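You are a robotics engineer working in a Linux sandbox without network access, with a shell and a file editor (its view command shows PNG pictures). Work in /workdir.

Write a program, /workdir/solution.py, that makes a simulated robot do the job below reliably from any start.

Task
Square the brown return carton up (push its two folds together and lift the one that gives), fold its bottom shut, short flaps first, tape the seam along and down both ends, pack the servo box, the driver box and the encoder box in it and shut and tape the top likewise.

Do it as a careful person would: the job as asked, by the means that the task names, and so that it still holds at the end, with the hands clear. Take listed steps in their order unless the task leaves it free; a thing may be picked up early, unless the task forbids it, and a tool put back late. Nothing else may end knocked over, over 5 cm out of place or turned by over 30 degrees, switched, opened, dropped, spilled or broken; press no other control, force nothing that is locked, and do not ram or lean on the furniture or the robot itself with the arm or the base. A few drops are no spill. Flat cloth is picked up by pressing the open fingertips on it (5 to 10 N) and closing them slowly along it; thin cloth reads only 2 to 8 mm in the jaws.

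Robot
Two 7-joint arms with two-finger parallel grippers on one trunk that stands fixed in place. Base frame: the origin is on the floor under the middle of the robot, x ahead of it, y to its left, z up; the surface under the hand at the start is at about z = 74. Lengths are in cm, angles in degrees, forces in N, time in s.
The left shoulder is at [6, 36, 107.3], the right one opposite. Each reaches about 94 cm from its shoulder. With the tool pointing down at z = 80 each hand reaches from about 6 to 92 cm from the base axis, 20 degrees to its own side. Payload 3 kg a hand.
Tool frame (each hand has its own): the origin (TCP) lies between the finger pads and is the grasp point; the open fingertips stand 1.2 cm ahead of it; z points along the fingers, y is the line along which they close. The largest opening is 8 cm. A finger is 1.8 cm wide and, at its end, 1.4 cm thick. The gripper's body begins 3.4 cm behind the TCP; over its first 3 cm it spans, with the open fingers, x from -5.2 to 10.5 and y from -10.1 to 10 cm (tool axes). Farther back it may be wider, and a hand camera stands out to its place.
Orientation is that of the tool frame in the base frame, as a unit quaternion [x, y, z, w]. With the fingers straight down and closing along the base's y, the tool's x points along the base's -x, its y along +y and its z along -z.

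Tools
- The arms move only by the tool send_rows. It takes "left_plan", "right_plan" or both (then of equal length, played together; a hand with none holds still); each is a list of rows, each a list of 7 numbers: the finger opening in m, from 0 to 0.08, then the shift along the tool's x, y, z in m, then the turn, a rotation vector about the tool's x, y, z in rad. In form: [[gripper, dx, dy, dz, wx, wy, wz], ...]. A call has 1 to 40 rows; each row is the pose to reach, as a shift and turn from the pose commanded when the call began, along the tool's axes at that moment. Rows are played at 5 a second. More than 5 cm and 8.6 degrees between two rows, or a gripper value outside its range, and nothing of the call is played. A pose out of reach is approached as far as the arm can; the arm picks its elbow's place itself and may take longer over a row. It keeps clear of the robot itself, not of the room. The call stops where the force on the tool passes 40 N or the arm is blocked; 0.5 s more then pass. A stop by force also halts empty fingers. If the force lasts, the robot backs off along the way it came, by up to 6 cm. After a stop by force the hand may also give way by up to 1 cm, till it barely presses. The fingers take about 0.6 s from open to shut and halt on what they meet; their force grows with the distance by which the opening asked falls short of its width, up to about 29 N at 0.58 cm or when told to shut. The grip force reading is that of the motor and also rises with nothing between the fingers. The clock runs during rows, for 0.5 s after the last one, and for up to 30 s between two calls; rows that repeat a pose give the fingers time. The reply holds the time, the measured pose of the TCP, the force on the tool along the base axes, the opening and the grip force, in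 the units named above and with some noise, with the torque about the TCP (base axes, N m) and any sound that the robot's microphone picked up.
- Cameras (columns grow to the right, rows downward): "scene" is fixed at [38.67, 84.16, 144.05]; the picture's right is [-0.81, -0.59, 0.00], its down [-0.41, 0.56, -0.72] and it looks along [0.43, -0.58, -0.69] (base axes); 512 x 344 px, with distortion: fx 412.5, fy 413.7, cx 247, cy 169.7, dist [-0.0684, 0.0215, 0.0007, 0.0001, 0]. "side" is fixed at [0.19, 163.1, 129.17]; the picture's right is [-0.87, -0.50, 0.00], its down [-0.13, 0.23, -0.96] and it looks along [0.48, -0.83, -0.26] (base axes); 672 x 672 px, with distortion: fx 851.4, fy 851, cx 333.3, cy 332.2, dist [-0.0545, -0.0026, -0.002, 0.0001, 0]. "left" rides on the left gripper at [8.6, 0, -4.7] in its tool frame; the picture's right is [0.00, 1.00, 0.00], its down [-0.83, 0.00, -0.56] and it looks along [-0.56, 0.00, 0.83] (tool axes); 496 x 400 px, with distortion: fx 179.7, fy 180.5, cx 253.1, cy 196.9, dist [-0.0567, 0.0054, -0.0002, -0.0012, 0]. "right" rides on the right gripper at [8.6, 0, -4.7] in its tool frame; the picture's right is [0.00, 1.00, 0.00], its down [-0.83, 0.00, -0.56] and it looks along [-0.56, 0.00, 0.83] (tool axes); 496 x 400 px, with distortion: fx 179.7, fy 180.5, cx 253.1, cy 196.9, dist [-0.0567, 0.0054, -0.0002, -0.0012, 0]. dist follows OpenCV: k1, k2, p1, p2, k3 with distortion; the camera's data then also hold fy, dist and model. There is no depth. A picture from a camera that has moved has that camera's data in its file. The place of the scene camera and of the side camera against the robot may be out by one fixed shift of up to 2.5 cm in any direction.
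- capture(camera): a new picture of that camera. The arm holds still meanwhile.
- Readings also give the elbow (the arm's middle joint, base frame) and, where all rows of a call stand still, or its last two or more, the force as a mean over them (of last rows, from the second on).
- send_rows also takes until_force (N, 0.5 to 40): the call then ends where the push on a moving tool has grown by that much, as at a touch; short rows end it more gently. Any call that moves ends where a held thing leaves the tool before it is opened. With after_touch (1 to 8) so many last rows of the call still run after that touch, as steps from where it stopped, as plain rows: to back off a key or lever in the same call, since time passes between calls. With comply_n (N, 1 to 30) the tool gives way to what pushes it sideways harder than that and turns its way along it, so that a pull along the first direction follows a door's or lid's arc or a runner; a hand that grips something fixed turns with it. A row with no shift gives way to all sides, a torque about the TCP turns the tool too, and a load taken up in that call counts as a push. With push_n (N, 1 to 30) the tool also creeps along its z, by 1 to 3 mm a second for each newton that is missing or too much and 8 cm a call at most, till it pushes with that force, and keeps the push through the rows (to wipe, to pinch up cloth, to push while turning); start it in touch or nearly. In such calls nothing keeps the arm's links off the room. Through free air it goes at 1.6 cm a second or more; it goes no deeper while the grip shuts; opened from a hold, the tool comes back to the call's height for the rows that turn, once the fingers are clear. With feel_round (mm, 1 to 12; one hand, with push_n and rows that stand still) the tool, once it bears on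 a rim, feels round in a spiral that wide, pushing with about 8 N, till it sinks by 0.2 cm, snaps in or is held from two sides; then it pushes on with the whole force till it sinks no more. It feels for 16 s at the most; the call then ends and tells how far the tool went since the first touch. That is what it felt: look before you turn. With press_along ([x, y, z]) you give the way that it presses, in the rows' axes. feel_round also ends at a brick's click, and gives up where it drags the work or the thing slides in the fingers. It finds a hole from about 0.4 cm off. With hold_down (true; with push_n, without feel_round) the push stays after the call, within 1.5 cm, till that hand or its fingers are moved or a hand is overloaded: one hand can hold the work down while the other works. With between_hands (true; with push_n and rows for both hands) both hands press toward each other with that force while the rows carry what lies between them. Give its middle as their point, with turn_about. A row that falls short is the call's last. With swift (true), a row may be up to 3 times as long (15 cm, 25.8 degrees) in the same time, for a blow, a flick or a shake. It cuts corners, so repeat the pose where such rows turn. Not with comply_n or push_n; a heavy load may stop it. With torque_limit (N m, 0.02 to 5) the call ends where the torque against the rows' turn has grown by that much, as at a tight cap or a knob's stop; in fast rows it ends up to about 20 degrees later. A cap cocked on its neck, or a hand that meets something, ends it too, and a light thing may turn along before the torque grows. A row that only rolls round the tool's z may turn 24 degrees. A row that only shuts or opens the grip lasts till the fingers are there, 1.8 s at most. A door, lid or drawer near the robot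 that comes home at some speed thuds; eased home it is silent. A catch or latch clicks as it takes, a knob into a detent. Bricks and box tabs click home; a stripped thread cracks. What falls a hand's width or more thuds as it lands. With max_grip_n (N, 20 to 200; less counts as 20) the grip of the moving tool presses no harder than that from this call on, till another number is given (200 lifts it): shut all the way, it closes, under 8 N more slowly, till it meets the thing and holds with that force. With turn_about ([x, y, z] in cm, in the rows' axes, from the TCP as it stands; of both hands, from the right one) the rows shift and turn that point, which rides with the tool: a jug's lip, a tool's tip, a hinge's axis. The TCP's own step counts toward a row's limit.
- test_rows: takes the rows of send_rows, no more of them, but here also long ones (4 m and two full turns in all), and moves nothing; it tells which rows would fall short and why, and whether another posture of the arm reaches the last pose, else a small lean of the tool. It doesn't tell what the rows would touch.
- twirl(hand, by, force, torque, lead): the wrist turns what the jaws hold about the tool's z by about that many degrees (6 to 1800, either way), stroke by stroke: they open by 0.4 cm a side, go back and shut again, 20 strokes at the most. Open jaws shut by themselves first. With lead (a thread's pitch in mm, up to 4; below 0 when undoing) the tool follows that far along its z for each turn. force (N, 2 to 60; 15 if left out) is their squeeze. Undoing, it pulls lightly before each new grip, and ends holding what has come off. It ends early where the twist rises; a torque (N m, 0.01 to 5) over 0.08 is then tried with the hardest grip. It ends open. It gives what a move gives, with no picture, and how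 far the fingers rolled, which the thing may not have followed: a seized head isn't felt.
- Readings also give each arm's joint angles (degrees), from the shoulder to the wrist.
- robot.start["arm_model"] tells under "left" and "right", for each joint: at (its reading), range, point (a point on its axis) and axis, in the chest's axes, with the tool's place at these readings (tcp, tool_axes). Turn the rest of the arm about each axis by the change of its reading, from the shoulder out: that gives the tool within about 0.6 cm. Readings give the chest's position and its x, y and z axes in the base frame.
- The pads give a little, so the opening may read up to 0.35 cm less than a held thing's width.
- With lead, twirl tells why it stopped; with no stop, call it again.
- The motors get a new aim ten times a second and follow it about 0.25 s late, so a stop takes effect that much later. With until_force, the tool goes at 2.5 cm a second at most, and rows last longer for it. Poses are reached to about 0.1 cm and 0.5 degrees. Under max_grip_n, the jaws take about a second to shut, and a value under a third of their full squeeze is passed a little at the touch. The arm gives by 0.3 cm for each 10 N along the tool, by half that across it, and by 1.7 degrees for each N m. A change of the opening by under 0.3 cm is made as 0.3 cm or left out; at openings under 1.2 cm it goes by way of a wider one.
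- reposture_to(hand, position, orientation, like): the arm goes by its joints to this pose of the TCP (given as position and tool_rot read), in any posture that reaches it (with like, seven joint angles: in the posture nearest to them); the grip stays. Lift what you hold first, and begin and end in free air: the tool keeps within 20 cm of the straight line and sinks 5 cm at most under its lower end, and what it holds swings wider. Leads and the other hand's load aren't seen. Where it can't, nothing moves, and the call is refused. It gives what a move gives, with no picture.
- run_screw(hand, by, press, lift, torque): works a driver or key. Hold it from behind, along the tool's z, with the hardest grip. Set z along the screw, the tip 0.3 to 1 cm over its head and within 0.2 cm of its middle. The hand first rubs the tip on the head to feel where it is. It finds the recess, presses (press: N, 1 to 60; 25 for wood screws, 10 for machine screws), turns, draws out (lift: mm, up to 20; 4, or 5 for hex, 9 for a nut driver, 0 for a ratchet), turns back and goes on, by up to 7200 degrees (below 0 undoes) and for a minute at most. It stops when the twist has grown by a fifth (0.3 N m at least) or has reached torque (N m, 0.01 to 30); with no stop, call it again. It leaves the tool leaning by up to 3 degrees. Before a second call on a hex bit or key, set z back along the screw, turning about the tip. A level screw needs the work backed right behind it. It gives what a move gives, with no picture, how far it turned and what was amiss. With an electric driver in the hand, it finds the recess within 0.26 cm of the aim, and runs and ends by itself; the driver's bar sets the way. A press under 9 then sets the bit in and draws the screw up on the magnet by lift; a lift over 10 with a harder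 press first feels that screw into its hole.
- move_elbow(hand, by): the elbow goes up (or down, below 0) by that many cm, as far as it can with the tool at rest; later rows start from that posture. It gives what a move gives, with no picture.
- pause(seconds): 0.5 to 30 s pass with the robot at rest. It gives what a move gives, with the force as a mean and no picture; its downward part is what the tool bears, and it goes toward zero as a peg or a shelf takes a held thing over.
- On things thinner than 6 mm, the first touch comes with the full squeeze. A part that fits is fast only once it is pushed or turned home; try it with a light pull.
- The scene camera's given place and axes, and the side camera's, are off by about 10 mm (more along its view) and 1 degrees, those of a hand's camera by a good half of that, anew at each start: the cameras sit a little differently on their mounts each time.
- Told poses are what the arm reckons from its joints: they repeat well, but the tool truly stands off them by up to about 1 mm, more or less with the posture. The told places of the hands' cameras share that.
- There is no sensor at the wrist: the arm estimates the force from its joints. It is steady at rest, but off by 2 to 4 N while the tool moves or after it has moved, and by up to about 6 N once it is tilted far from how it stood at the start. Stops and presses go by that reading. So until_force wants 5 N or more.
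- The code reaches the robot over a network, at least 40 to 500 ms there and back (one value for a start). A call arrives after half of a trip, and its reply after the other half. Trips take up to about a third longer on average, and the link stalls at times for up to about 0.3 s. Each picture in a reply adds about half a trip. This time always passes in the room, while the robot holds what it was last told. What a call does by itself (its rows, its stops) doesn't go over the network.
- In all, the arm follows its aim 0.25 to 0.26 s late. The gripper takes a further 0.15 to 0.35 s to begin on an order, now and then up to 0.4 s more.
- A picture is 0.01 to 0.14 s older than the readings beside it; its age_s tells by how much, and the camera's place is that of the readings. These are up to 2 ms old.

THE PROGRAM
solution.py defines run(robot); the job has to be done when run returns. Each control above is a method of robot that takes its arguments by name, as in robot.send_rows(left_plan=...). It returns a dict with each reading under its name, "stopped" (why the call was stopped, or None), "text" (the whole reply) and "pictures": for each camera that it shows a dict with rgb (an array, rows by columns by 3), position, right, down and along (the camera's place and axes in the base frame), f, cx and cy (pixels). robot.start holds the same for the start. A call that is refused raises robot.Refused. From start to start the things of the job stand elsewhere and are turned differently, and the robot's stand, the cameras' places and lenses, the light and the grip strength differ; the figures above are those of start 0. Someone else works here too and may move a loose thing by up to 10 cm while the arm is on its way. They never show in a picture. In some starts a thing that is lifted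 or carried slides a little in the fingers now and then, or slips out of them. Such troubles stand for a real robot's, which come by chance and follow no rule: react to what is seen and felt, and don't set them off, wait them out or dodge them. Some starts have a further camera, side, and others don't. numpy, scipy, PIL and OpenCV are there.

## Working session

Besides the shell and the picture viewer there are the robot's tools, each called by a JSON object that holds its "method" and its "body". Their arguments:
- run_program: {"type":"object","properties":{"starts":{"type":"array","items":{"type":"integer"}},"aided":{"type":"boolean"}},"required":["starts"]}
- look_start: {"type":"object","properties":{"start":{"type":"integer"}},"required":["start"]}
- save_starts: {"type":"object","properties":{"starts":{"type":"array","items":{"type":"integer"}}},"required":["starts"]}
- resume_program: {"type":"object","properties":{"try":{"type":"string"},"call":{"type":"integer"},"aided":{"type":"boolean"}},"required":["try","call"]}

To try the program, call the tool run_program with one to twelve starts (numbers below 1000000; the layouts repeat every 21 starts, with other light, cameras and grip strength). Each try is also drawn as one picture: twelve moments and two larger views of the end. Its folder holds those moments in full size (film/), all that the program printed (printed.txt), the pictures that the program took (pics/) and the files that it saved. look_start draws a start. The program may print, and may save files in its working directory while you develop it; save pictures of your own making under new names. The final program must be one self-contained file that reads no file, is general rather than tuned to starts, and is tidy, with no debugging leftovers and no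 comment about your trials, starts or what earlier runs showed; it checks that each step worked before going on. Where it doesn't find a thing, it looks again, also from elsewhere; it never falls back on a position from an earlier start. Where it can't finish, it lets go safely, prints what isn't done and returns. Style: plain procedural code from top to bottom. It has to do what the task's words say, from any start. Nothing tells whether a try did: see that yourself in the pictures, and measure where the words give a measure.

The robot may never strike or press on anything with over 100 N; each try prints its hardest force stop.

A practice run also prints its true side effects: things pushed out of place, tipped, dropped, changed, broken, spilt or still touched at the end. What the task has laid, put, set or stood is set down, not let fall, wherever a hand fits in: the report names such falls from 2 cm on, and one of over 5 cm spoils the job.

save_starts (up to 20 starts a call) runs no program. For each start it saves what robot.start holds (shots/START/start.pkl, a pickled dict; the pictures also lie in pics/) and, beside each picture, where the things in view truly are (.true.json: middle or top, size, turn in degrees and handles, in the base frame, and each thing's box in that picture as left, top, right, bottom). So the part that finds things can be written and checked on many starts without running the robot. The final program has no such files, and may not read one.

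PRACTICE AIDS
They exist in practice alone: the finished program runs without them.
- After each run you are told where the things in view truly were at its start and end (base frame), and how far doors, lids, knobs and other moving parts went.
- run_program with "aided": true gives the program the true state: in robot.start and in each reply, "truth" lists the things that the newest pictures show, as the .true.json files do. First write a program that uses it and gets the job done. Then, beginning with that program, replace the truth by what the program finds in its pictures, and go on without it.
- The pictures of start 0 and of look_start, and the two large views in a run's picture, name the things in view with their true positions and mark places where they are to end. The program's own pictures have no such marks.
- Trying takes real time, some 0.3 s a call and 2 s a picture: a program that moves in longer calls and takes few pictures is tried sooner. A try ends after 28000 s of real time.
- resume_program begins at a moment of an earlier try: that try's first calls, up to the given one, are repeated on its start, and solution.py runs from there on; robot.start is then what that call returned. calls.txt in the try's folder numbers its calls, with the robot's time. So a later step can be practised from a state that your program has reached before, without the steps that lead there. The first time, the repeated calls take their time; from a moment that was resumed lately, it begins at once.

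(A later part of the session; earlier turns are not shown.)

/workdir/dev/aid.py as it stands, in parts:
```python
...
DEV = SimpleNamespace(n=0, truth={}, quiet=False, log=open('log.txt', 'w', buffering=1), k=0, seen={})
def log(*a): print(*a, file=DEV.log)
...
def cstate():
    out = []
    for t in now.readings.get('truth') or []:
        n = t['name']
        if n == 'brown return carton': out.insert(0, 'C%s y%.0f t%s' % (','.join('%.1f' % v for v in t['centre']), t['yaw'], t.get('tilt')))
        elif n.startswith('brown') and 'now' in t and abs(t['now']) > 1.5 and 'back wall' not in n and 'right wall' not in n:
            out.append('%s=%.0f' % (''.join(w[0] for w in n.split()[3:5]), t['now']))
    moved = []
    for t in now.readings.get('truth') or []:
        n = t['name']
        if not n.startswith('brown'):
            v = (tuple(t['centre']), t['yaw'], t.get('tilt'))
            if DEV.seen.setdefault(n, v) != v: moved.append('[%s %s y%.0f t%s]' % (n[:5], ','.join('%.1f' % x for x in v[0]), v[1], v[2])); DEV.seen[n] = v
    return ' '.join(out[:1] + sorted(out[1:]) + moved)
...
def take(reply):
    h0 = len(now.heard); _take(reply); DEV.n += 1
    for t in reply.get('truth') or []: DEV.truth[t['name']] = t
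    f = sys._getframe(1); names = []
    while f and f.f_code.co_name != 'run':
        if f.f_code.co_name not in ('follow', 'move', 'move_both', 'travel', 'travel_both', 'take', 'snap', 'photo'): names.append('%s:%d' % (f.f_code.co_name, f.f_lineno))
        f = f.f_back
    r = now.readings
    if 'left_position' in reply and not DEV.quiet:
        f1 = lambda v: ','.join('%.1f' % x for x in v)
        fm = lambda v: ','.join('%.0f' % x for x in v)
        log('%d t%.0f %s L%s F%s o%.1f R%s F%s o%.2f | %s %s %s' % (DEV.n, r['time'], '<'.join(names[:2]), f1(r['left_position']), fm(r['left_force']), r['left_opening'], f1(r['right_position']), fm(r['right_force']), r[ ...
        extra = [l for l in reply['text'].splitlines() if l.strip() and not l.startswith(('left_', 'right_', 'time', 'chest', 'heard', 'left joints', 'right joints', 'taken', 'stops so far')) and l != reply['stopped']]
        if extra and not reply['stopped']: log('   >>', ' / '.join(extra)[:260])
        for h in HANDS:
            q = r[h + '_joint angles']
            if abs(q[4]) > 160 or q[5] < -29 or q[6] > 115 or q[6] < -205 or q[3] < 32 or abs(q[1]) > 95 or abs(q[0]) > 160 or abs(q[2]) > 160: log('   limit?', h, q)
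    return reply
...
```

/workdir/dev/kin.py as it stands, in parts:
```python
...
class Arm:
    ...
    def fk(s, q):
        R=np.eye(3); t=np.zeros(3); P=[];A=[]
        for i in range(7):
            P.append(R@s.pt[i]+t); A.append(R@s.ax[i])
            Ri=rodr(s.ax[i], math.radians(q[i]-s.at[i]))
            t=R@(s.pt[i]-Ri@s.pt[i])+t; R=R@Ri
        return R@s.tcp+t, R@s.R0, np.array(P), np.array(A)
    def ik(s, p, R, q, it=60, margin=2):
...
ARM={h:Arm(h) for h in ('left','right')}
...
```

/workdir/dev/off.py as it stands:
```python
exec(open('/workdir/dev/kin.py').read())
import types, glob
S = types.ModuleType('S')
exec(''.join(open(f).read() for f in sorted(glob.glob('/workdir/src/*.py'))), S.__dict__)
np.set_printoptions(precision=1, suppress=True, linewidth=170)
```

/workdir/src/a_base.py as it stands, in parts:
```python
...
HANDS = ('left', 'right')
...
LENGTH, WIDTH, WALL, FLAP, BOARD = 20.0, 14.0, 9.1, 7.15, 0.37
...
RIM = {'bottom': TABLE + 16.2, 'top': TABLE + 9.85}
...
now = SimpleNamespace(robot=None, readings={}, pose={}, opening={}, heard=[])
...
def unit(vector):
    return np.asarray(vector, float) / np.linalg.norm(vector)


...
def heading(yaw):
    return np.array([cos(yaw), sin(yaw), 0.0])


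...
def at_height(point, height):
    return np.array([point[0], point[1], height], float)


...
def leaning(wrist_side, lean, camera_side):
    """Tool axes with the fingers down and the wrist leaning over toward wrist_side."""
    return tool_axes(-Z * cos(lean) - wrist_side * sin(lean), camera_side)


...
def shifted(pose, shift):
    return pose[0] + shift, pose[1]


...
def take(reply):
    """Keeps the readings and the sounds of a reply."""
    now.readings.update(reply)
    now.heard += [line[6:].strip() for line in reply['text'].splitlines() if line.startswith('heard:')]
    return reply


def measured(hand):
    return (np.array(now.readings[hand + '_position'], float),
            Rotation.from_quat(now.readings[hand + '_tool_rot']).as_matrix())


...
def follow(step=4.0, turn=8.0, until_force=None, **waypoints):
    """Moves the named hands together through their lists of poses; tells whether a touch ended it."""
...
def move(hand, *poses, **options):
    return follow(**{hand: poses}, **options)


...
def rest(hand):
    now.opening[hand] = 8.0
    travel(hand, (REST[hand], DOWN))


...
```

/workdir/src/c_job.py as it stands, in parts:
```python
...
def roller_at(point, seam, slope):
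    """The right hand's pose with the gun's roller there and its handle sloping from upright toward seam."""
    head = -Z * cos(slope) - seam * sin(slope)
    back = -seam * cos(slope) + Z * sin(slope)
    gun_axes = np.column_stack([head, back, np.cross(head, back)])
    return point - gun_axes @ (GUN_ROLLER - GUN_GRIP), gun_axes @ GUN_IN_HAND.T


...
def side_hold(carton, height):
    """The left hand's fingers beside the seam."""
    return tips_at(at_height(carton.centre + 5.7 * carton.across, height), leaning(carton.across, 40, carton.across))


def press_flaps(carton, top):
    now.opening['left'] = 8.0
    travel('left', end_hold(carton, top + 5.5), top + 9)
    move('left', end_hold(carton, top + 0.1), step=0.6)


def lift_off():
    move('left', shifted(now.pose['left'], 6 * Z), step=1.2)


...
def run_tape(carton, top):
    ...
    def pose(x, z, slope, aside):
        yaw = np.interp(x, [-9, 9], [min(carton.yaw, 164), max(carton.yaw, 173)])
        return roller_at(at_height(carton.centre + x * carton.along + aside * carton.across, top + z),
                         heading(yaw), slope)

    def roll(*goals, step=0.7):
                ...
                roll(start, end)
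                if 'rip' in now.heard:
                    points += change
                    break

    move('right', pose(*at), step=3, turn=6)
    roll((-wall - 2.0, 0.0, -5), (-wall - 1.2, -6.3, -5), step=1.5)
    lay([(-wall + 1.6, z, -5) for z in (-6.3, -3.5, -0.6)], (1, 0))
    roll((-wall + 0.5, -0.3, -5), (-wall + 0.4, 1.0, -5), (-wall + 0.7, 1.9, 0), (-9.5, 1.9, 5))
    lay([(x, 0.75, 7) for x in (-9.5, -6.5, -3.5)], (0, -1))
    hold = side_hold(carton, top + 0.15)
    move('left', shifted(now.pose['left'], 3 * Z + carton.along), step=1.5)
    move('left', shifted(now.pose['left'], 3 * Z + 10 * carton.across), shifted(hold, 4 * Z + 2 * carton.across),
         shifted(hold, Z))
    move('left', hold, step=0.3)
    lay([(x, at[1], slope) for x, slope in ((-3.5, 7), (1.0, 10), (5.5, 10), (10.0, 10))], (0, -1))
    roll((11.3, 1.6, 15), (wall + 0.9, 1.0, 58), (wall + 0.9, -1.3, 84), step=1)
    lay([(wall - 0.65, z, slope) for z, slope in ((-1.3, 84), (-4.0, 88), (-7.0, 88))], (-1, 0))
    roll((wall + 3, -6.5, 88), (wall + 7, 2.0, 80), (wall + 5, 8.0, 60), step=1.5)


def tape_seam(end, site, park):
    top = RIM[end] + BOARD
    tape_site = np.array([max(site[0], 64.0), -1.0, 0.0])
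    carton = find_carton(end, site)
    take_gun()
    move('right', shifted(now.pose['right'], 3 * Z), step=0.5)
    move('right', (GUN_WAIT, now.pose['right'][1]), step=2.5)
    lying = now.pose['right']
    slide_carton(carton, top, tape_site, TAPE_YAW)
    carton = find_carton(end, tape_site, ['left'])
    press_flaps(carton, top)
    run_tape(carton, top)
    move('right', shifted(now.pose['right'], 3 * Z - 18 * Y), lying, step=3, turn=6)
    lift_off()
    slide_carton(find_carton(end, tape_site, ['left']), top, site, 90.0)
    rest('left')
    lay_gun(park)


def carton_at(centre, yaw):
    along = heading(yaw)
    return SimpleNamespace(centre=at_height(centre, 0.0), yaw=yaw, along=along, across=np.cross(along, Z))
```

```bash
cd /workdir; dev/lg 90 | sed -e 's/ t90.*rb=[0-9]*//' -e 's/\[red.*\]//' -e 's/ o[78]\.[0-9] / /' | tail -78 | cut -c1-150
```

```text
81 t204 find_carton:656 L66.0,24.1,113.1 F0,-2,-1 R57.1,-4.0,110.1 F-1,-1,1 o8.00 | C59.1,18.3,85.6 y-91  
   carton bottom [66.28 18.14  0.  ] 89.0
84 t208 find_gun:324 L66.0,24.1,113.0 F1,-2,-1 R74.2,-0.5,96.1 F-1,-0,3 o8.00 | C59.1,18.3,85.6 y-91  
86 t211 take_gun:657 L66.0,24.1,113.0 F0,-0,-2 R74.7,-9.3,82.8 F1,-0,1 o4.99 | C59.1,18.3,85.6 y-91  
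87 t213 take_gun:657 L66.0,24.1,113.0 F0,-0,-1 R74.7,-9.3,76.9 F-1,-1,3 o4.99 | C59.1,18.3,85.6 y-91  
88 t214 set_jaws:329 L66.0,24.1,113.0 F0,-0,-2 R74.7,-9.3,76.8 F-1,-2,3 o2.21 | C59.1,18.3,85.6 y-91  
89 t217 tape_seam:658 L66.0,24.1,113.0 F0,-0,-2 R74.7,-9.3,79.8 F-1,-0,-4 o2.21 | C59.1,18.3,85.6 y-91   
90 t220 tape_seam:659 L66.0,24.1,113.0 F0,-1,-1 R66.1,-24.1,103.9 F-2,-1,-4 o2.21 | C59.1,18.3,85.6 y-91   
91 t224 press_flaps:596 L66.4,25.6,97.1 F0,-3,-0 R66.0,-24.1,103.9 F-2,-1,-3 o2.21 | C59.1,18.3,85.6 y-91   
92 t227 press_flaps:596 L66.5,25.8,92.4 F2,-2,17 R66.0,-24.1,104.0 F-2,-1,-3 o2.21 | C59.0,18.3,85.6 y-91   
93 t232 slide_carton:661 L58.5,-0.1,92.2 F-2,3,10 R66.0,-24.1,103.9 F-1,-2,-1 o2.21 | C65.0,-8.4,85.4 y-8 t89 bb=81 bt=-2 fb=79 ft=16 lb=89 lw=90 rb=8
94 t234 lift_off:600 L58.4,-0.1,97.7 F1,0,-1 R66.1,-24.1,103.9 F-1,-2,-1 o2.21 | C65.2,-8.1,85.6 y-6   
95 t237 find_carton:662 L66.0,-1.1,113.0 F-0,-0,-1 R66.1,-24.1,103.9 F-2,-0,-2 o2.21 | C65.2,-8.1,85.6 y-6  
97 t240 find_carton:662 L53.9,11.0,108.9 F0,-1,-1 R66.1,-24.0,103.9 F-2,-0,-3 o2.21 | C65.2,-8.1,85.6 y-6   
   carton bottom [66.11 -0.98  0.  ] 174.0
99 t244 press_flaps:663 L58.6,-0.3,97.2 F-0,-2,-0 R66.0,-24.1,103.9 F-2,-2,-3 o2.21 | C65.2,-8.1,85.6 y-6   
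100 t246 press_flaps:663 L58.6,-0.3,92.5 F-2,-1,14 R66.0,-24.1,104.0 F-2,-2,-3 o2.21 | C65.2,-8.1,85.6 y-6   
101 t253 run_tape:664 L58.7,-0.3,92.5 F-2,-0,14 R77.4,-1.7,114.0 F-3,-3,-2 o2.21 | C65.2,-8.0,85.6 y-6   
102 t256 roll:638 L58.6,-0.3,92.4 F-2,-0,13 R83.5,-3.7,102.2 F-3,-1,-0 o2.21 | C65.2,-8.0,85.6 y-6   
103 t258 roll:630 L58.6,-0.3,92.4 F-2,-0,13 R82.0,-3.6,102.4 F3,-2,-3 o2.21 | C65.2,-8.0,85.6 y-6   
104 t260 roll:632 L58.6,-0.3,92.4 F-4,0,13 R80.8,-3.4,105.1 F2,-4,-3 o2.30 | C65.1,-8.0,85.7 y-6  rip 
105 t262 roll:632 L58.6,-0.3,92.4 F-4,-0,13 R80.8,-3.5,108.0 F3,-3,-4 o2.30 | C65.1,-8.0,85.7 y-6  rip 
106 t264 roll:640 L58.7,-0.3,92.2 F2,-1,8 R77.2,-2.4,111.0 F-0,-4,1 o2.21 | C65.1,-7.8,85.6 y-5   
107 t266 roll:630 L58.7,-0.3,92.2 F1,-1,9 R76.6,-2.3,111.2 F-2,-3,-2 o2.21 | C65.1,-7.8,85.6 y-5   
108 t268 roll:632 L58.6,-0.2,91.8 F2,-1,2 R73.7,-1.9,110.4 F0,-2,8 o2.21 | C65.1,-7.8,85.6 y-5  rip 
109 t270 roll:632 L58.6,-0.2,91.8 F2,-1,3 R70.7,-1.7,110.4 F1,-1,10 o2.21 | C65.1,-7.8,85.6 y-5  rip 
110 t272 run_tape:664 L57.5,-0.0,94.7 F1,-1,-1 R70.7,-1.7,110.4 F1,-1,11 o2.21 | C65.1,-7.8,85.6 y-5  
111 t277 run_tape:664 L66.9,5.5,92.8 F2,-2,-0 R70.7,-1.6,110.4 F-2,-2,12 o2.21 | C65.1,-7.8,85.6 y-5   
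112 t279 run_tape:664 L66.8,5.5,91.9 F2,-2,1 R70.7,-1.7,110.4 F-2,-2,12 o2.21 | C65.1,-7.8,85.6 y-5   
113 t281 roll:632 L66.8,5.5,91.8 F2,-1,2 R65.3,-0.9,110.4 F-1,-2,10 o2.21 | C65.1,-7.8,85.6 y-5  rip, rip 
114 t284 roll:630 L66.8,5.5,91.8 F1,-1,3 R70.7,-1.6,110.8 F-3,-2,-3 o2.21 | C65.1,-7.8,85.6 y-5   
115 t286 roll:632 L66.8,5.5,91.8 F3,-2,2 R65.3,-0.9,110.4 F2,-2,14 o2.21 | C65.1,-7.8,85.6 y-5  rip, rip 
116 t288 roll:630 L66.8,5.5,91.8 F1,-2,3 R70.8,-0.4,110.8 F-4,-2,-1 o2.21 | C65.2,-7.8,85.6 y-5   
117 t291 roll:632 L66.8,5.5,91.8 F3,-2,2 R65.5,0.2,110.4 F0,-4,15 o2.21 | C65.2,-7.8,85.6 y-5  rip, rip 
118 t293 roll:630 L66.8,5.5,91.8 F1,-1,4 R70.6,-2.8,110.9 F-2,-1,-2 o2.21 | C65.2,-7.8,85.6 y-5   
119 t296 roll:632 L66.8,5.5,91.8 F2,-2,3 R65.2,-2.2,110.4 F-1,-2,15 o2.21 | C65.2,-7.8,85.6 y-5   
120 t297 roll:630 L66.8,5.5,91.8 F2,-2,3 R65.2,-1.0,111.2 F-2,-3,-1 o2.21 | C65.2,-7.8,85.6 y-5   
121 t300 roll:632 L66.8,5.5,91.8 F2,-2,2 R60.8,-0.5,110.4 F0,-1,5 o2.21 | C65.2,-7.8,85.6 y-5  rip, rip 
122 t302 roll:630 L66.8,5.5,91.8 F1,-2,4 R65.2,-1.0,110.9 F-2,-2,-2 o2.21 | C65.2,-7.8,85.6 y-5   
123 t305 roll:632 L66.8,5.5,91.8 F2,-2,2 R60.8,-0.5,110.4 F-0,-2,17 o2.21 | C65.2,-7.8,85.6 y-5  rip, rip 
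124 t307 roll:630 L66.8,5.5,91.8 F1,-2,3 R65.4,0.2,110.8 F-4,-1,-2 o2.21 | C65.2,-7.8,85.6 y-5   
125 t310 roll:632 L66.8,5.5,91.8 F3,-2,2 R61.0,0.7,110.4 F1,-2,15 o2.21 | C65.2,-7.8,85.6 y-5  rip, rip 
126 t312 roll:630 L66.8,5.5,91.8 F2,-2,3 R65.1,-2.2,110.8 F-3,-1,-2 o2.21 | C65.2,-7.8,85.6 y-5   
127 t315 roll:632 L66.8,5.5,91.8 F2,-2,2 R60.8,-1.7,110.4 F1,-2,16 o2.21 | C65.2,-7.8,85.6 y-5   
128 t316 roll:630 L66.8,5.5,91.8 F1,-2,3 R60.8,-0.5,111.2 F-2,-2,-3 o2.21 | C65.2,-7.8,85.6 y-5   
129 t319 roll:632 L66.8,5.5,91.8 F2,-2,3 R56.3,-0.1,110.3 F0,-2,6 o2.21 | C65.2,-7.8,85.6 y-5  rip, rip 
130 t321 roll:630 L66.8,5.5,91.8 F2,-2,3 R60.8,-0.5,110.8 F-3,-2,-2 o2.21 | C65.2,-7.8,85.6 y-5   
131 t324 roll:632 L66.8,5.5,91.9 F1,-2,3 R56.4,-0.1,110.3 F0,-3,14 o2.21 | C65.1,-7.8,85.7 y-5  rip, rip 
132 t326 roll:630 L66.8,5.5,91.8 F2,-2,3 R60.9,0.7,110.8 F-2,-2,-4 o2.21 | C65.2,-7.8,85.6 y-5   
133 t329 roll:632 L66.8,5.5,91.8 F0,-2,2 R56.5,1.1,110.3 F1,-4,14 o2.21 | C65.2,-7.8,85.7 y-5  rip, rip 
134 t331 roll:630 L66.8,5.5,91.8 F2,-2,2 R60.7,-1.7,110.8 F-3,-0,-2 o2.21 | C65.2,-7.8,85.6 y-5   
135 t334 roll:632 L66.8,5.5,91.9 F1,-2,3 R56.3,-1.2,110.3 F0,-2,17 o2.21 | C65.1,-7.8,85.7 y-5   
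136 t338 roll:648 L66.8,5.5,91.8 F-1,-1,5 R35.8,0.9,94.4 F-2,-1,-1 o2.21 | C65.2,-7.8,85.6 y-5   
137 t339 roll:630 L66.8,5.5,91.9 F1,-2,3 R36.1,0.8,94.5 F-2,-2,-3 o2.21 | C65.2,-7.8,85.6 y-5   
138 t341 roll:632 L66.9,5.5,91.9 F2,-2,2 R37.0,0.7,90.5 F-0,-1,-2 o2.21 | C67.0,-7.3,85.7 y2   
139 t343 roll:630 L66.8,5.5,91.9 F1,-1,3 R36.5,0.8,94.5 F-2,-2,-3 o2.21 | C66.9,-7.3,85.6 y2   
140 t345 roll:632 L66.9,5.5,91.9 F3,-1,2 R37.3,0.7,90.5 F-2,-2,-2 o2.21 | C67.8,-7.0,85.7 y6   
141 t347 roll:630 L66.8,5.5,91.9 F3,-1,2 R36.6,1.9,94.5 F-1,-2,-3 o2.21 | C67.8,-7.0,85.6 y6   
142 t349 roll:632 L66.9,5.5,91.9 F2,-0,2 R37.5,1.9,90.5 F-1,-2,-2 o2.21 | C68.2,-6.8,85.6 y7   
143 t351 roll:630 L66.8,5.5,91.9 F3,-0,2 R36.4,-0.5,94.5 F-3,-2,-1 o2.21 | C68.1,-6.8,85.6 y7   
144 t353 roll:632 L66.8,5.5,91.9 F1,-1,3 R37.2,-0.5,90.5 F0,-3,-2 o2.21 | C68.1,-6.8,85.6 y7   
145 t354 roll:630 L66.8,5.5,91.9 F2,-0,3 R35.8,0.8,90.5 F-0,-3,0 o2.21 | C68.1,-6.8,85.6 y7   
146 t356 roll:632 L66.8,5.5,91.9 F1,-0,2 R37.0,0.7,87.5 F-0,-3,-1 o2.21 | C68.1,-6.8,85.6 y7   
147 t358 roll:630 L66.8,5.5,91.9 F2,-0,2 R36.1,0.8,90.5 F-2,-2,-4 o2.21 | C68.1,-6.8,85.6 y7   
148 t360 roll:632 L66.8,5.5,91.9 F1,-1,3 R37.4,0.7,87.5 F-3,-3,-1 o2.21 | C68.1,-6.8,85.6 y7   
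149 t362 roll:630 L66.8,5.5,91.9 F1,-0,3 R36.2,2.0,90.5 F-1,-3,-1 o2.21 | C68.1,-6.8,85.6 y7   
150 t365 roll:632 L66.8,5.5,91.9 F1,-0,3 R37.4,1.8,87.5 F-3,-2,-1 o2.21 | C68.2,-6.8,85.6 y7   
151 t366 roll:630 L66.8,5.5,91.9 F2,-0,3 R36.1,-0.4,90.5 F-2,-2,-2 o2.21 | C68.2,-6.8,85.6 y7   
152 t369 roll:632 L66.8,5.5,91.9 F0,-0,4 R37.2,-0.6,87.5 F-0,-2,-3 o2.21 | C68.2,-6.8,85.6 y7   
153 t373 roll:650 L66.8,5.5,91.9 F1,-0,3 R35.3,-0.3,110.7 F-2,-3,-2 o2.21 | C68.2,-6.8,85.6 y7  snap 
154 t379 tape_seam:665 L66.8,5.5,91.9 F1,-0,3 R50.6,-21.1,108.7 F-2,-1,-2 o2.21 | C68.2,-6.8,85.6 y7   
   >> right hand out of reach, approached as far as the arm can: row 19 (row 19: joint 5, 6 at its end (1 is at the shoulder); short by 1.5 cm and 5.0
   limit? right [99.6, -38.8, -75.7, 121.9, 164.0, -32.5, -129.2]
```

```bash
cd /workdir; python3 - <<'E'
s=open('/workdir/src/a_base.py').read()
s=s.replace("""    now.heard += [line[6:].strip() for line in reply['text'].splitlines() if line.startswith('heard:')]
""","""    for line in reply['text'].splitlines():
        if line.startswith('heard:'):
            now.heard += [sound.strip() for sound in line[6:].split(',')]
""")
open('/workdir/src/a_base.py','w').write(s)
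s=open('/workdir/src/c_job.py').read()
s=s.replace("* 1.07","* 1.03")
s=s.replace("""    hold = side_hold(carton, top + 0.15)
""","""    hold = side_hold(carton, top)
""").replace("""         shifted(hold, Z))
    move('left', hold, step=0.3)
""","""         shifted(hold, 0.7 * Z))
    move('left', shifted(hold, -0.8 * Z), step=0.1, until_force=8)
    move('left', shifted(now.pose['left'], -0.2 * Z))
""")
s=s.replace("""    roll((wall + 3, -6.5, 88), (wall + 7, 2.0, 80), (wall + 5, 8.0, 60), step=1.5)
""","""    roll((wall + 3, -6.5, 88), (wall + 7, 2.0, 80), step=1.5)
    lift_off()
    rest('left')
    roll((wall + 3, 6.0, 50), (2.0, 6.0, 15), step=3)
""")
s=s.replace("""    move('right', shifted(now.pose['right'], 3 * Z - 18 * Y), lying, step=3, turn=6)
    lift_off()
""","""    move('right', lying, step=3, turn=6)
""")
open('/workdir/src/c_job.py','w').write(s)
s=open('/workdir/dev/aid.py').read()
s=s.replace("""        if not n.startswith('brown'):
""","""        if n == 'red tape gun' and now.readings['right_opening'] < 3 and t.get('handles'):
            p, R = measured('right'); c = R.T @ (np.array(t['centre']) - p); hd = R.T @ (np.array(t['handles'][0]) - p)
            u = unit(c - hd - [0, 1.8, 0]); moved.append('sw%.1f,%.1f' % (math.degrees(math.atan2(u[2], -u[0])), c @ u - 4.3))
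        elif not n.startswith('brown'):
""")
s=s.replace("""log('%d t%.0f %s L%s F%s o%.1f R%s F%s o%.2f | %s %s %s' % (DEV.n, r['time'], '<'.join(names[:2]), f1(r['left_position']), fm(r['left_force']), r['left_opening'], f1(r['right_position']), fm(r['right_force']), r['right_opening'], cstate(), ' '.join(now.heard[h0:]), reply['stopped'] or ''))""",
"""arms = ''
        for h in HANDS:
            v = np.r_[r[h + '_position'], np.array(r[h + '_force']) / 20, r[h + '_opening']]
            if np.abs(v - DEV.seen.get(h, 0)).max() > 0.15: arms += '%s%s F%s%s ' % (h[0].upper(), f1(r[h + '_position']), fm(r[h + '_force']), ' o%.2f' % v[6] if v[6] < 7.8 else ''); DEV.seen[h] = v
        cs = cstate().split(' '); new = [w for w in cs if w not in DEV.seen.get('cs', [])]; DEV.seen['cs'] = cs
        log('%d %s %s| %s %s %s' % (DEV.n, names[0] if names else '', arms, ' '.join(new), ' '.join(now.heard[h0:]), reply['stopped'] or ''))""")
s=s.replace("'C%s y%.0f t%s'","'C%s_y%.0f_t%s'").replace("'[%s %s y%.0f t%s]'","'[%s_%s_y%.0f_t%s]'")
open('/workdir/dev/aid.py','w').write(s)
E
dev/go tape spread2 80
```

```text
(no output)
```

{"method": "resume_program", "body": {"try": "041_start6", "call": 80, "aided": true}}

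```text
start 6: the program ran to its end; ended at 346 s after 62 calls; force stops 0; side effects: pk gun is still touched; picture: runs/047_start6/film.png
truly, at the start (base frame, cm): brown return carton middle [73.8, 34.0, 74.2], turned -99.0 degrees; servo box middle [65.6, 67.5, 76.1], turned 174.0 degrees; brown return carton inside top [69.9, 34.6, 81.3], turned -99.0 degrees; driver box middle [84.7, 67.3, 75.5], turned -116.0 degrees; encoder box middle [74.3, -18.6, 75.7], turned 60.0 degrees; brown return carton right bottom flap middle [63.5, 18.5, 74.4], turned to -0.0 degrees (shut 90.0, open 0.0); brown return carton back bottom flap middle [63.5, 21.5, 75.1], turned to 0.0 degrees (shut 90.0, open 0.0); brown return carton back wall middle [71.6, 20.2, 75.1], turned to 178.0 degrees (shut 90.0, open 0.0); brown return carton back top flap middle [79.6, 18.9, 75.1], turned to 0.0 degrees (shut 90.0, open 0.0); brown return carton front bottom flap middle [65.8, 35.3, 74.2], turned to 0.0 degrees (shut 90.0, open 0.0); red tape gun middle [82.2, -1.8, 76.9], turned 3.0 degrees; brown return carton left bottom flap middle [66.6, 38.2, 74.8], turned to 0.0 degrees (shut 90.0, open 0.0)
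truly, at the end (base frame, cm): brown return carton middle [67.8, -6.9, 85.6], turned 4.0 degrees; servo box middle [65.6, 67.5, 76.1], turned 174.0 degrees; brown return carton inside top [67.3, 0.3, 89.6], turned 4.0 degrees; driver box middle [84.7, 67.3, 75.5], turned -116.0 degrees; encoder box middle [63.0, -18.4, 75.7], turned 0.0 degrees; red tape gun middle [64.7, -2.9, 111.1], turned -29.0 degrees; brown return carton left bottom flap middle [61.0, -0.3, 89.8], turned to 89.7 degrees (shut 90.0, open 0.0); brown return carton front bottom flap middle [67.6, -3.3, 90.2], turned to 90.0 degrees (shut 90.0, open 0.0); brown return carton back bottom flap middle [67.7, 3.9, 90.2], turned to 90.0 degrees (shut 90.0, open 0.0); brown return carton right bottom flap middle [74.2, 1.0, 89.8], turned to 89.7 degrees (shut 90.0, open 0.0); brown return carton left wall middle [57.5, -0.4, 85.6], turned to 87.2 degrees (shut 90.0, open 0.0); brown return carton back wall middle [67.4, 7.5, 85.6], turned to 92.8 degrees (shut 90.0, open 0.0); brown return carton right wall middle [77.8, 1.1, 85.6], turned to 87.2 degrees (shut 90.0, open 0.0); brown return carton left top flap middle [57.5, -0.4, 77.9], turned to 0.0 degrees (shut 90.0, open 0.0); brown return carton back top flap middle [67.4, 7.5, 77.5], turned to -0.7 degrees (shut 90.0, open 0.0); brown return carton right top flap middle [77.8, 1.1, 77.9], turned to -0.0 degrees (shut 90.0, open 0.0)
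truly, parts that move: brown return carton right bottom flap turns from 90 (shut) to 0 (open) degrees: -0 at the start, -0 to 89.8 on the way, 89.7 at the end; brown return carton back bottom flap turns from 90 (shut) to 0 (open) degrees: 0 at the start, 0 to 90.1 on the way, 90 at the end; brown return carton back wall turns from 90 (shut) to 0 (open) degrees: 178 at the start, 90.2 to 178 on the way, 92.8 at the end; brown return carton back top flap turns from 90 (shut) to 0 (open) degrees: 0 at the start, -2.2 to 1.5 on the way, -0.7 at the end; brown return carton front bottom flap turns from 90 (shut) to 0 (open) degrees: 0 at the start, 0 to 90.1 on the way, 90 at the end; brown return carton left bottom flap turns from 90 (shut) to 0 (open) degrees: 0 at the start, 0 to 89.8 on the way, 89.7 at the end; brown return carton left wall turns from 90 (shut) to 0 (open) degrees: 89.7 at the start, 87.2 to 89.8 on the way, 87.2 at the end; brown return carton right wall turns from 90 (shut) to 0 (open) degrees: 89.7 at the start, 87.2 to 89.8 on the way, 87.2 at the end
TROUBLE the right hand fell short of its place
```

```bash
cd /workdir; dev/lg 48 | cut -c1-150
```

```text
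99 press_flaps:588 L58.5,0.2,97.2 F0,-1,-0 | sw17.6,0.0  
100 press_flaps:589 L58.5,0.1,92.4 F-0,-0,13 | C64.7,-7.9,85.6_y-9_t90 bb=80 fb=78 lb=89 rb=89  
101 run_tape:639 R77.2,-2.3,114.1 F-4,-4,-4 o2.21 | bb=81 ft=3 sw17.3,-0.1  
102 roll:622 R83.3,-4.2,102.4 F-1,-2,-2 o2.21 | C64.7,-7.9,85.7_y-9_t90 sw17.3,0.0  
103 roll:622 R81.8,-4.1,102.4 F3,-4,-4 o2.21 | sw17.8,0.0  
104 roll:622 L58.4,0.1,92.4 F-4,1,12 R80.6,-3.9,105.2 F1,-4,-2 o2.27 | C64.6,-7.9,85.7_y-9_t90 sw17.7,0.0 rip 
105 roll:622 R80.6,-3.9,108.1 F2,-2,-4 o2.27 | sw17.7,0.1 rip 
106 roll:622 L58.4,0.1,92.2 F-0,-1,8 R77.0,-2.8,111.2 F1,-3,-1 o2.21 | C64.5,-7.7,85.6_y-8_t90 bb=84 fb=83 lb=90 lw=87 rb=90  
107 roll:622 R76.5,-2.6,111.2 F0,-3,-1 o2.21 | sw17.8,0.2  
108 roll:622 L58.4,0.2,91.8 F1,-2,2 R73.5,-2.1,110.4 F0,-2,7 o2.21 | C64.5,-7.6,85.6_y-8_t90 bb=90 fb=90 ft=2 sw17.3,0.1 rip 
109 roll:622 R70.6,-1.7,110.4 F1,-2,9 o2.21 | sw17.5,0.2 rip 
110 run_tape:645 L57.5,0.5,94.8 F-0,-1,-1 |   
111 run_tape:646 L67.0,5.4,92.3 F-0,-2,-0 | C64.5,-7.7,85.6_y-8_t90 sw17.6,0.1  
112 run_tape:648 L66.9,5.4,91.9 F1,-2,0 R70.6,-1.7,110.4 F-1,-1,2 o2.21 | sw17.4,0.1  touch@9
113 run_tape:649 L66.9,5.4,91.8 F-0,-2,4 | sw17.5,0.1  
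114 roll:622 R65.2,-0.7,110.5 F-2,-1,-3 o2.21 | sw17.3,0.1  
115 roll:622 R70.6,-1.6,111.2 F-3,-1,-0 o2.21 | sw17.5,0.1  
116 roll:622 R65.3,-0.8,110.5 F-0,-2,6 o2.21 | sw17.4,0.1 rip rip 
117 roll:622 R60.8,-0.1,110.5 F-0,-3,4 o2.21 | sw17.8,0.1 rip 
118 roll:622 R56.4,0.7,110.4 F-1,-2,6 o2.21 | sw17.3,0.1 rip rip 
119 roll:622 R35.9,3.2,95.0 F-1,-2,-1 o2.21 | C64.6,-7.7,85.6_y-8_t90 sw18.0,0.1  
120 roll:622 R36.2,3.1,95.1 F-2,-1,-1 o2.21 | sw17.4,0.1  
121 roll:622 R37.1,3.0,91.1 F-0,-2,-2 o2.21 | C66.6,-7.3,85.6_y-1_t90 sw17.5,0.2  
122 roll:622 R36.6,3.1,95.1 F-2,-2,-2 o2.21 | sw18.0,0.2  
123 roll:622 L67.1,5.5,91.9 F2,-2,3 R37.5,2.9,91.1 F-4,-2,0 o2.21 | C67.4,-7.0,85.6_y2_t90 bt=-2  
124 roll:622 R36.8,4.3,95.0 F-2,-4,-2 o2.21 | C67.3,-7.0,85.6_y2_t90 sw18.1,0.2  
125 roll:622 R37.6,4.1,91.1 F-3,-2,-1 o2.21 | C67.8,-6.9,85.6_y4_t90 sw17.8,0.1  
126 roll:622 R36.4,1.8,95.0 F-1,-2,-4 o2.21 | C67.7,-6.9,85.6_y4_t90 sw17.6,0.1  
127 roll:622 R37.3,1.8,91.1 F-4,-2,-2 o2.21 | sw17.4,0.1  
128 roll:622 R35.9,3.2,91.1 F-2,-2,-1 o2.21 | sw17.6,0.2  
129 roll:622 R37.1,3.0,88.1 F-1,-2,-3 o2.21 | sw17.6,0.1  
130 roll:622 R36.3,3.1,91.0 F-2,-2,-3 o2.21 | sw18.2,0.2  
131 roll:622 R37.5,2.9,88.1 F-3,-2,-1 o2.21 | C67.8,-6.9,85.6_y4_t90  
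132 roll:622 R36.4,4.3,91.1 F-1,-1,-3 o2.21 | C67.7,-6.9,85.6_y4_t90 sw17.5,0.1  
133 roll:622 R37.6,4.0,88.1 F-4,-2,-3 o2.21 | C67.9,-6.9,85.6_y4_t90 sw17.7,0.2  
134 roll:622 R36.1,1.9,91.0 F-1,-2,-5 o2.21 | C67.8,-6.9,85.6_y4_t90 sw17.5,0.1  
135 roll:622 R37.3,1.8,88.0 F0,-4,-2 o2.21 | sw17.7,0.2  
136 roll:622 R30.2,3.0,99.6 F-2,-1,-4 o2.21 | C67.9,-6.9,85.6_y4_t90 sw17.7,0.1 snap 
   limit? right [-63.3, 31.2, 108.4, 163.9, 162.5, 52.3, -100.9]
137 lift_off:593 L67.0,5.5,97.6 F0,-2,-1 | C67.8,-6.9,85.6_y4_t90 sw17.9,0.2  
   limit? right [-63.2, 31.2, 108.3, 163.9, 162.6, 52.5, -100.8]
138 rest:203 L49.9,46.0,105.0 F0,0,0 | ft=4 sw17.8,0.1  
   limit? right [-63.3, 31.3, 108.4, 164.0, 162.6, 52.4, -100.9]
139 roll:622 R62.5,-1.4,115.7 F-2,-3,-3 o2.21 | rb=90 sw17.6,0.1  
   limit? right [-34.0, 66.7, 94.0, 83.4, 156.7, -33.1, -61.8]
140 tape_seam:671 R62.5,-2.3,115.3 F-4,-2,-2 o2.21 | sw17.4,0.1  
   >> right hand out of reach, approached as far as the arm can: row 3 (row 3: joint 5, 6 at its end (1 is at the shoulder); short by 0.5 cm and 6.0 d
   limit? right [-34.8, 62.3, 89.4, 83.4, 164.8, -33.0, -58.5]
```

```bash
cd /workdir; cat > /tmp/t3.py <<'E'
exec(open('/workdir/dev/off.py').read())
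wall=11.47
for sx,top,yaw in ((64,90.4,168),(64,84.0,168),(68.5,90.4,168),(64,90.4,174)):
  for gy in (173,180):
    c=S.carton_at(np.array([sx,-1,0]),yaw)
    P=lambda x,z,sl,a=0,g=gy:S.roller_at(S.at_height(c.centre+x*c.along+a*c.across,top+z),S.heading(g),sl)
    q=ARM['right'].ik(*P(0,1,10),np.array([13,22,12,102,96,47,48.]))[0]
    print('==',sx,top,yaw,gy)
    out=[]
    for pose in [P(10,1,10),P(wall+.9,1,58),P(wall+.9,-1.3,84),P(wall-.6,-7,88),P(wall+2,-7,88),P(wall+2,-6,88,-11),(np.array([52,-24,100.]),S.leaning(-S.X,16.5,-S.X))]:
        q=follow('right',[pose],q,False); e=np.linalg.norm(ARM['right'].fk(q)[0]-pose[0]); out.append('%s%s'%(q[[0,2,3,4,5]].round(0).astype(int),'!' if e>.2 else ''))
    print(' '.join(out[1:]))
E
python3 /tmp/t3.py
```

```text
== 64 90.4 168 173
[ 37   9 154 148  46] [ 42   6 161 162  73] [ 23  19 156 156  83] [ 15  29 158 157  83] [-23  46 172 137  84] [ -8  24 150   2  27]
== 64 90.4 168 180
[ 36   5 156 134  52] [ 40   2 162 148  75] [ 27  10 157 144  85] [ 22  17 159 146  85] [  1  18 172 126  89] [ -6  22 150   1  27]
== 64 84.0 168 173
[ 36   8 155 151  56] [ 25  19 157 158  81] [ -1  34 149 143  80] [ -8  40 150 142  78] [-34  41 162 121  72] [-35  64 115 147 -31]!
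== 64 84.0 168 180
[ 32   7 156 138  59] [ 26  13 158 145  82] [  8  22 150 135  83] [  3  28 152 136  82] [-19  28 162 116  81] [ -9  25 150   3  27]
== 68.5 90.4 168 173
[ 33   8 148 142  48] [ 36   7 155 156  71] [ 20  18 150 151  80] [ 14  26 153 153  80] [-11  34 166 136  83] [ -6  22 150   1  27]
== 68.5 90.4 168 180
[ 31   6 150 129  53] [ 33   4 156 142  74] [ 22  11 151 139  81] [ 18  16 154 141  81] [  1  16 166 124  86] [ -5  20 150   0  27]
== 64 90.4 174 173
[ 36   8 156 147  47] [ 43   4 163 161  74] [ 24  17 157 155  84] [ 16  27 160 156  85] [-17  37 172 135  86] [ -7  23 150   2  27]
== 64 90.4 174 180
[ 35   4 158 133  52] [ 40   0 164 146  76] [ 27   8 158 142  86] [ 22  15 161 144  86] [  1  14 171 122  89] [ -6  22 150   1  27]
```

```bash
cd /workdir; python3 - <<'E'
import pickle,glob,json,numpy as np
L=pickle.load(open('dev/layouts.pkl','rb'))
print(type(L), list(L[0].keys()) if hasattr(L[0],'keys') else L[0])
for s in range(21):
    b=None
    for f in glob.glob('shots/%d/**/*.true.json'%s,recursive=True):
        d=json.load(open(f)); d=d if isinstance(d,list) else d.get('things',d)
        for t in d:
            if 'leaflet' in t['name']: b=t
    print(s, b and {k:b[k] for k in b if k in('centre','size','yaw','tilt','foot_top_z')}, glob.glob('shots/%d/pics/*side.png'%s)!=[])
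E
grep -n -i "edge" dev/plotlay.py | head -5
```

```text
<class 'dict'> ['brown return carton', 'servo box', 'brown return carton inside', 'driver box', 'encoder box', 'brown return carton right bottom flap', 'brown return carton back bottom flap', 'brown return carton back wall', 'brown return carton back top flap', 'red tape gun', 'brown return carton front bottom flap', 'brown return carton left bottom flap', 'brown return carton left wall', 'brown return carton front top flap']
0 None True
1 None True
2 None True
3 None True
4 None True
5 None True
6 None True
7 None True
8 None True
9 None True
10 None True
11 None True
12 None True
13 None True
14 None True
15 None True
16 None True
17 None True
18 None True
19 None True
20 None True
```

```bash
cd /workdir; python3 - <<'E'
s=open('/workdir/src/c_job.py').read()
s=s.replace("top = RIM[end] + BOARD\n","top = RIM[end] + BOARD / 2\n").replace("max(site[0], 64.0), -1.0","max(site[0], 66.0), -2.0")
s=s.replace("top + 0.1)","top + 0.3)").replace("max(carton.yaw, 173)","max(carton.yaw, 176)")
s=s.replace("""         shifted(hold, 0.7 * Z))
    move('left', shifted(hold, -0.8 * Z), step=0.1, until_force=8)
    move('left', shifted(now.pose['left'], -0.2 * Z))
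""","""         shifted(hold, 1.2 * Z))
    move('left', hold, step=0.3)
""")
s=s.replace("(x, 0.75, 7)","(x, 0.85, 7)").replace("1.9, 0), (-9.5, 1.9, 5)","2.1, 0), (-9.5, 2.1, 5)").replace("(11.3, 1.6, 15), (wall + 0.9, 1.0, 58)","(11.3, 1.8, 15), (wall + 0.9, 1.2, 58)")
s=s.replace("""    roll((wall + 3, -6.5, 88), (wall + 7, 2.0, 80), step=1.5)
    lift_off()
    rest('left')
    roll((wall + 3, 6.0, 50), (2.0, 6.0, 15), step=3)
""","""    roll((wall + 2, -6.5, 88), (wall + 2, 0.0, 70), (wall + 1, 5.0, 50), step=1.5)
    lift_off()
    rest('left')
    roll((4.0, 6.0, 25), step=3)
""")
open('/workdir/src/c_job.py','w').write(s)
E
dev/go tape spread2 80
```

```text
(no output)
```

{"method": "resume_program", "body": {"try": "041_start6", "call": 80, "aided": true}}

```text
start 6: the program ran to its end; ended at 439 s after 91 calls; force stops 0; side effects: none; picture: runs/048_start6/film.png
truly, at the start (base frame, cm): brown return carton middle [73.8, 34.0, 74.2], turned -99.0 degrees; servo box middle [65.6, 67.5, 76.1], turned 174.0 degrees; brown return carton inside top [69.9, 34.6, 81.3], turned -99.0 degrees; driver box middle [84.7, 67.3, 75.5], turned -116.0 degrees; encoder box middle [74.3, -18.6, 75.7], turned 60.0 degrees; brown return carton right bottom flap middle [63.5, 18.5, 74.4], turned to -0.0 degrees (shut 90.0, open 0.0); brown return carton back bottom flap middle [63.5, 21.5, 75.1], turned to 0.0 degrees (shut 90.0, open 0.0); brown return carton back wall middle [71.6, 20.2, 75.1], turned to 178.0 degrees (shut 90.0, open 0.0); brown return carton back top flap middle [79.6, 18.9, 75.1], turned to 0.0 degrees (shut 90.0, open 0.0); brown return carton front bottom flap middle [65.8, 35.3, 74.2], turned to 0.0 degrees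 (shut 90.0, open 0.0); red tape gun middle [82.2, -1.8, 76.9], turned 3.0 degrees; brown return carton left bottom flap middle [66.6, 38.2, 74.8], turned to 0.0 degrees (shut 90.0, open 0.0)
truly, at the end (base frame, cm): brown return carton middle [73.2, 18.1, 78.7], turned -90.0 degrees; servo box middle [65.6, 67.5, 76.1], turned 174.0 degrees; brown return carton inside top [66.0, 18.1, 74.8], turned -90.0 degrees; driver box middle [84.7, 67.3, 75.5], turned -116.0 degrees; encoder box middle [63.0, -18.4, 75.7], turned 0.0 degrees; brown return carton right top flap middle [66.1, 7.6, 86.5], turned to 0.0 degrees (shut 90.0, open 0.0); brown return carton front top flap middle [73.2, 18.1, 86.9], turned to 0.1 degrees (shut 90.0, open 0.0); brown return carton left top flap middle [65.9, 28.0, 86.5], turned to -0.0 degrees (shut 90.0, open 0.0); brown return carton back top flap middle [58.9, 17.5, 86.9], turned to 0.8 degrees (shut 90.0, open 0.0); brown return carton right wall middle [66.0, 7.6, 78.7], turned to 87.6 degrees (shut 90.0, open 0.0); brown return carton left wall middle [65.9, 28.0, 78.7], turned to 87.6 degrees (shut 90.0, open 0.0); brown return carton back wall middle [58.8, 17.5, 78.7], turned to 92.4 degrees (shut 90.0, open 0.0); brown return carton right bottom flap middle [65.9, 11.2, 74.6], turned to 89.9 degrees (shut 90.0, open 0.0); brown return carton left bottom flap middle [66.1, 24.4, 74.6], turned to 89.9 degrees (shut 90.0, open 0.0); brown return carton front bottom flap middle [69.6, 18.1, 74.2], turned to 90.2 degrees (shut 90.0, open 0.0); brown return carton back bottom flap middle [62.4, 17.5, 74.2], turned to 90.3 degrees (shut 90.0, open 0.0)
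truly, parts that move: brown return carton right bottom flap turns from 90 (shut) to 0 (open) degrees: -0 at the start, -0 to 90 on the way, 89.9 at the end; brown return carton back bottom flap turns from 90 (shut) to 0 (open) degrees: 0 at the start, 0 to 90.4 on the way, 90.3 at the end; brown return carton back wall turns from 90 (shut) to 0 (open) degrees: 178 at the start, 90.1 to 178 on the way, 92.4 at the end; brown return carton back top flap turns from 90 (shut) to 0 (open) degrees: 0 at the start, -2.4 to 6.7 on the way, 0.8 at the end; brown return carton front bottom flap turns from 90 (shut) to 0 (open) degrees: 0 at the start, 0 to 90.3 on the way, 90.2 at the end; brown return carton left bottom flap turns from 90 (shut) to 0 (open) degrees: 0 at the start, 0 to 90.2 on the way, 89.9 at the end; brown return carton left wall turns from 90 (shut) to 0 (open) degrees: 89.7 at the start, 87.6 to 89.9 on the way, 87.6 at the end; brown return carton right wall turns from 90 (shut) to 0 (open) degrees: 89.7 at the start, 87.6 to 89.9 on the way, 87.6 at the end
#### tape (call 140, t=359) C59.1,18.5,85.6_y-90_t90 bb=90 fb=90 lb=90 lw=88 rb=90
#### upright (call 165, t=423) C73.2,18.1,78.7_y-90_t90 bb=90 fb=90 lb=90 lw=88 rb=90 sw151.4,2.0
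TROUBLE the left hand fell short of its place
```

```bash
cd /workdir; dev/lg 200 | awk '$1>=107 || $1=="####" || $1==">>" || $1=="limit?"' | cut -c1-150
```

```text
   carton bottom [66.28 18.14  0.  ] 89.0
   carton bottom [65.98 -2.03  0.  ] 171.0
107 roll:622 R76.4,-3.8,111.1 F-3,-2,2 o2.21 | bb=85 fb=85 sw16.9,0.2  
108 roll:622 L58.4,-0.8,91.8 F0,-1,3 R73.5,-3.2,110.5 F-0,-0,12 o2.21 | bb=90 fb=90 sw17.1,0.2 rip 
109 roll:622 R70.7,-2.7,110.5 F1,-2,10 o2.21 |  rip 
110 run_tape:645 L57.5,-0.6,94.7 F1,-1,-0 |   
111 run_tape:646 L66.9,4.3,92.5 F0,-2,-1 R70.5,-2.7,110.5 F-2,-2,11 o2.21 | sw16.6,0.2  
112 run_tape:648 L66.9,4.3,91.8 F-3,-1,10 |   
113 roll:622 R65.2,-1.8,110.5 F1,-1,13 o2.21 | C64.7,-8.8,85.6_y-8_t90 sw16.9,0.2 rip rip 
114 roll:622 R60.8,-1.1,110.5 F0,-1,12 o2.21 | sw17.3,0.2 rip 
115 roll:622 R56.3,-0.4,110.5 F-2,-3,12 o2.21 | sw16.8,0.2 rip rip 
116 roll:622 R35.8,1.1,94.4 F-1,-0,-3 o2.21 | C64.7,-8.8,85.6_y-9_t90 sw17.2,0.2  
117 roll:622 R36.2,1.0,94.4 F-1,-0,-2 o2.21 | sw16.5,0.2  
118 roll:622 L67.2,4.4,91.8 F3,-2,8 R36.9,0.8,90.4 F-8,-1,1 o2.21 | C66.1,-8.5,85.6_y-4_t90 sw17.1,0.2 rip rip 
119 roll:622 R36.9,0.8,87.4 F-5,-1,1 o2.21 | C66.2,-8.5,85.6_y-4_t90  
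120 roll:622 R36.1,1.0,90.5 F-1,-0,-2 o2.21 | C66.1,-8.5,85.6_y-4_t90 sw16.8,0.2  
121 roll:622 R37.2,0.8,87.4 F-4,-2,2 o2.21 | C66.9,-8.2,85.6_y-1_t90 sw16.9,0.2 rip 
122 roll:622 R41.8,0.7,109.9 F-2,-3,-1 o2.21 | C66.7,-8.3,85.6_y-1_t90 bt=-2 sw16.8,0.2  
123 lift_off:593 L67.0,4.3,97.3 F1,-2,-1 |   
124 rest:203 L49.9,46.0,105.0 F-0,-1,-1 |   
125 roll:622 R57.3,-0.8,114.5 F-3,-2,-2 o2.21 |  snap 
126 tape_seam:670 R66.0,-24.0,104.0 F-2,-0,-4 o2.21 | sw17.2,0.2  
127 find_carton:778 L66.1,-2.0,113.0 F-0,-1,-2 | sw17.2,0.3  
129 find_carton:779 L54.0,10.1,109.0 F0,-1,-1 | bt=-2  
   carton bottom [67.12 -1.13  0.  ] 179.0
131 press_flaps:588 L59.5,-1.1,96.9 F-0,-1,-1 |   
132 press_flaps:589 L59.6,-1.0,91.8 F1,-1,2 |   
133 slide_carton:600 L66.3,25.6,91.9 F-1,-2,5 | C59.0,18.2,86.2_y-91_t90 bt=7  
134 lift_off:593 L66.3,25.5,97.7 F1,-2,-1 | C59.1,18.5,85.6_y-90_t90  
135 rest:203 L50.0,46.1,105.0 F0,0,-1 |   
136 lay_gun:338 R74.6,-9.3,78.8 F-4,-1,-2 o2.21 | sw17.5,0.2  
137 lay_gun:339 R74.6,-9.3,77.0 F0,-0,-0 o2.21 | sw17.1,0.2  
138 set_jaws:183 R74.6,-9.4,76.9 F1,-1,0 o4.99 | [red t_79.2,-7.6,76.9_y0_t0]  
139 lay_gun:341 R74.6,-9.3,84.9 F-1,-1,0 o4.99 |   
140 rest:203 R50.0,-17.9,105.0 F0,-0,2 |   
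#### tape
141 find_carton:775 L66.2,24.1,112.9 F-1,-0,-0 R57.0,-4.0,110.0 F-2,-1,2 |   
   carton bottom [66.28 18.21  0.  ] 90.0
144 roll_over:446 L63.6,33.5,97.8 F-1,-3,-0 o4.00 R63.5,3.0,97.7 F-2,-2,4 o4.00 |   
145 roll_over:447 L63.6,32.5,85.7 F-0,-2,-0 o4.00 R63.5,3.9,85.8 F-2,-2,3 o4.00 |   
146 roll_over:448 L63.6,30.8,85.7 F0,-3,-0 o4.00 R63.5,5.7,85.8 F-2,-2,3 o4.00 |   
147 roll_over:451 L63.6,30.0,85.7 F0,-1,-0 o4.00 R63.5,6.4,85.7 F-1,-5,4 o4.02 | C59.1,18.4,85.6_y-90_t90  
148 roll_over:451 L63.5,29.9,85.7 F-0,3,0 o4.00 R63.6,6.5,85.7 F-1,-9,4 o4.02 | C59.1,18.4,85.7_y-90_t90  
149 roll_over:451 | C59.1,18.3,85.7_y-90_t90  
150 roll_over:456 L66.1,29.6,85.2 F-1,5,0 o4.03 R66.2,6.3,85.0 F0,-10,3 o4.03 | C66.1,18.1,89.7_y-90_t179  
151 roll_over:458 L66.2,29.6,84.2 F-2,5,0 o4.03 R66.3,6.2,84.1 F-0,-9,4 o4.03 | C66.2,18.1,88.7_y-89_t179  
152 roll_over:459 L66.1,32.3,84.2 F-0,-3,-1 o4.00 R66.1,3.7,84.2 F-2,-1,3 o4.00 | C66.0,18.2,88.5_y-90_t180  
153 roll_over:460 L66.1,33.8,98.2 F-1,-4,-1 o4.00 R66.1,2.2,98.2 F-2,-2,3 o4.00 |   
154 find_carton:775 L66.1,24.0,107.9 F1,-0,-0 R57.0,-4.0,105.0 F-1,2,2 |   
   carton lying [66.  18.2  0. ] 90.0
157 roll_over:446 L64.1,33.4,97.0 F0,-3,-0 o2.51 R64.1,3.0,96.9 F-0,-2,4 o2.50 | sw24.4,12.1  
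158 roll_over:447 L64.0,32.4,85.0 F-0,-4,-1 o2.51 R64.1,3.9,84.9 F-1,-1,2 o2.50 | sw24.3,9.7  
159 roll_over:448 L64.0,30.7,85.0 F0,-3,-1 o2.51 R64.1,5.7,84.9 F0,-1,4 o2.50 | sw24.4,9.3  
160 roll_over:451 L64.0,30.0,85.0 F0,1,-1 o2.51 R64.2,6.3,84.9 F-1,-5,6 o2.46 | C66.1,18.3,88.5_y-90_t180 sw24.4,9.2  
161 roll_over:451 L64.0,30.0,85.0 F1,4,-0 o2.53 R64.2,6.4,84.9 F-2,-9,6 o2.46 | C66.1,18.3,88.6_y-90_t180 sw24.5,9.1  
162 roll_over:456 L69.5,29.8,82.2 F2,4,-1 o2.53 R69.6,6.2,82.1 F-3,-11,3 o2.51 | C73.2,18.2,80.4_y-90_t93 sw153.2,1.8  
163 roll_over:458 L69.5,29.8,81.2 F2,4,0 o2.53 R69.6,6.2,81.1 F-4,-9,4 o2.51 | C73.2,18.1,79.4_y-90_t92 sw153.7,1.9  
164 roll_over:459 L69.5,32.2,81.2 F-1,-2,-0 o2.51 R69.5,3.8,81.2 F0,0,5 o2.50 | C73.2,18.1,78.7_y-90_t90 sw150.6,2.2  
165 roll_over:460 L69.5,33.8,95.2 F-1,-2,-1 o2.51 R69.6,2.2,95.1 F-0,-3,3 o2.50 | sw151.4,2.0  
#### upright
166 find_carton:775 L66.0,24.1,107.0 F-0,-0,0 R57.0,-4.1,104.1 F-1,0,0 | [red t_79.3,-7.9,76.9_y1_t0]  
   carton top [66.02 17.81  0.  ] 90.0
169 spread_flaps:564 L68.5,20.9,100.7 F1,-1,-1 o6.00 R59.1,6.4,99.6 F-2,0,-1 o5.95 |   
   >> right hand out of reach, approached as far as the arm can: row 13 (row 13: the arm would meet the other arm; short by 1.0 cm and 2.0 degrees)
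```

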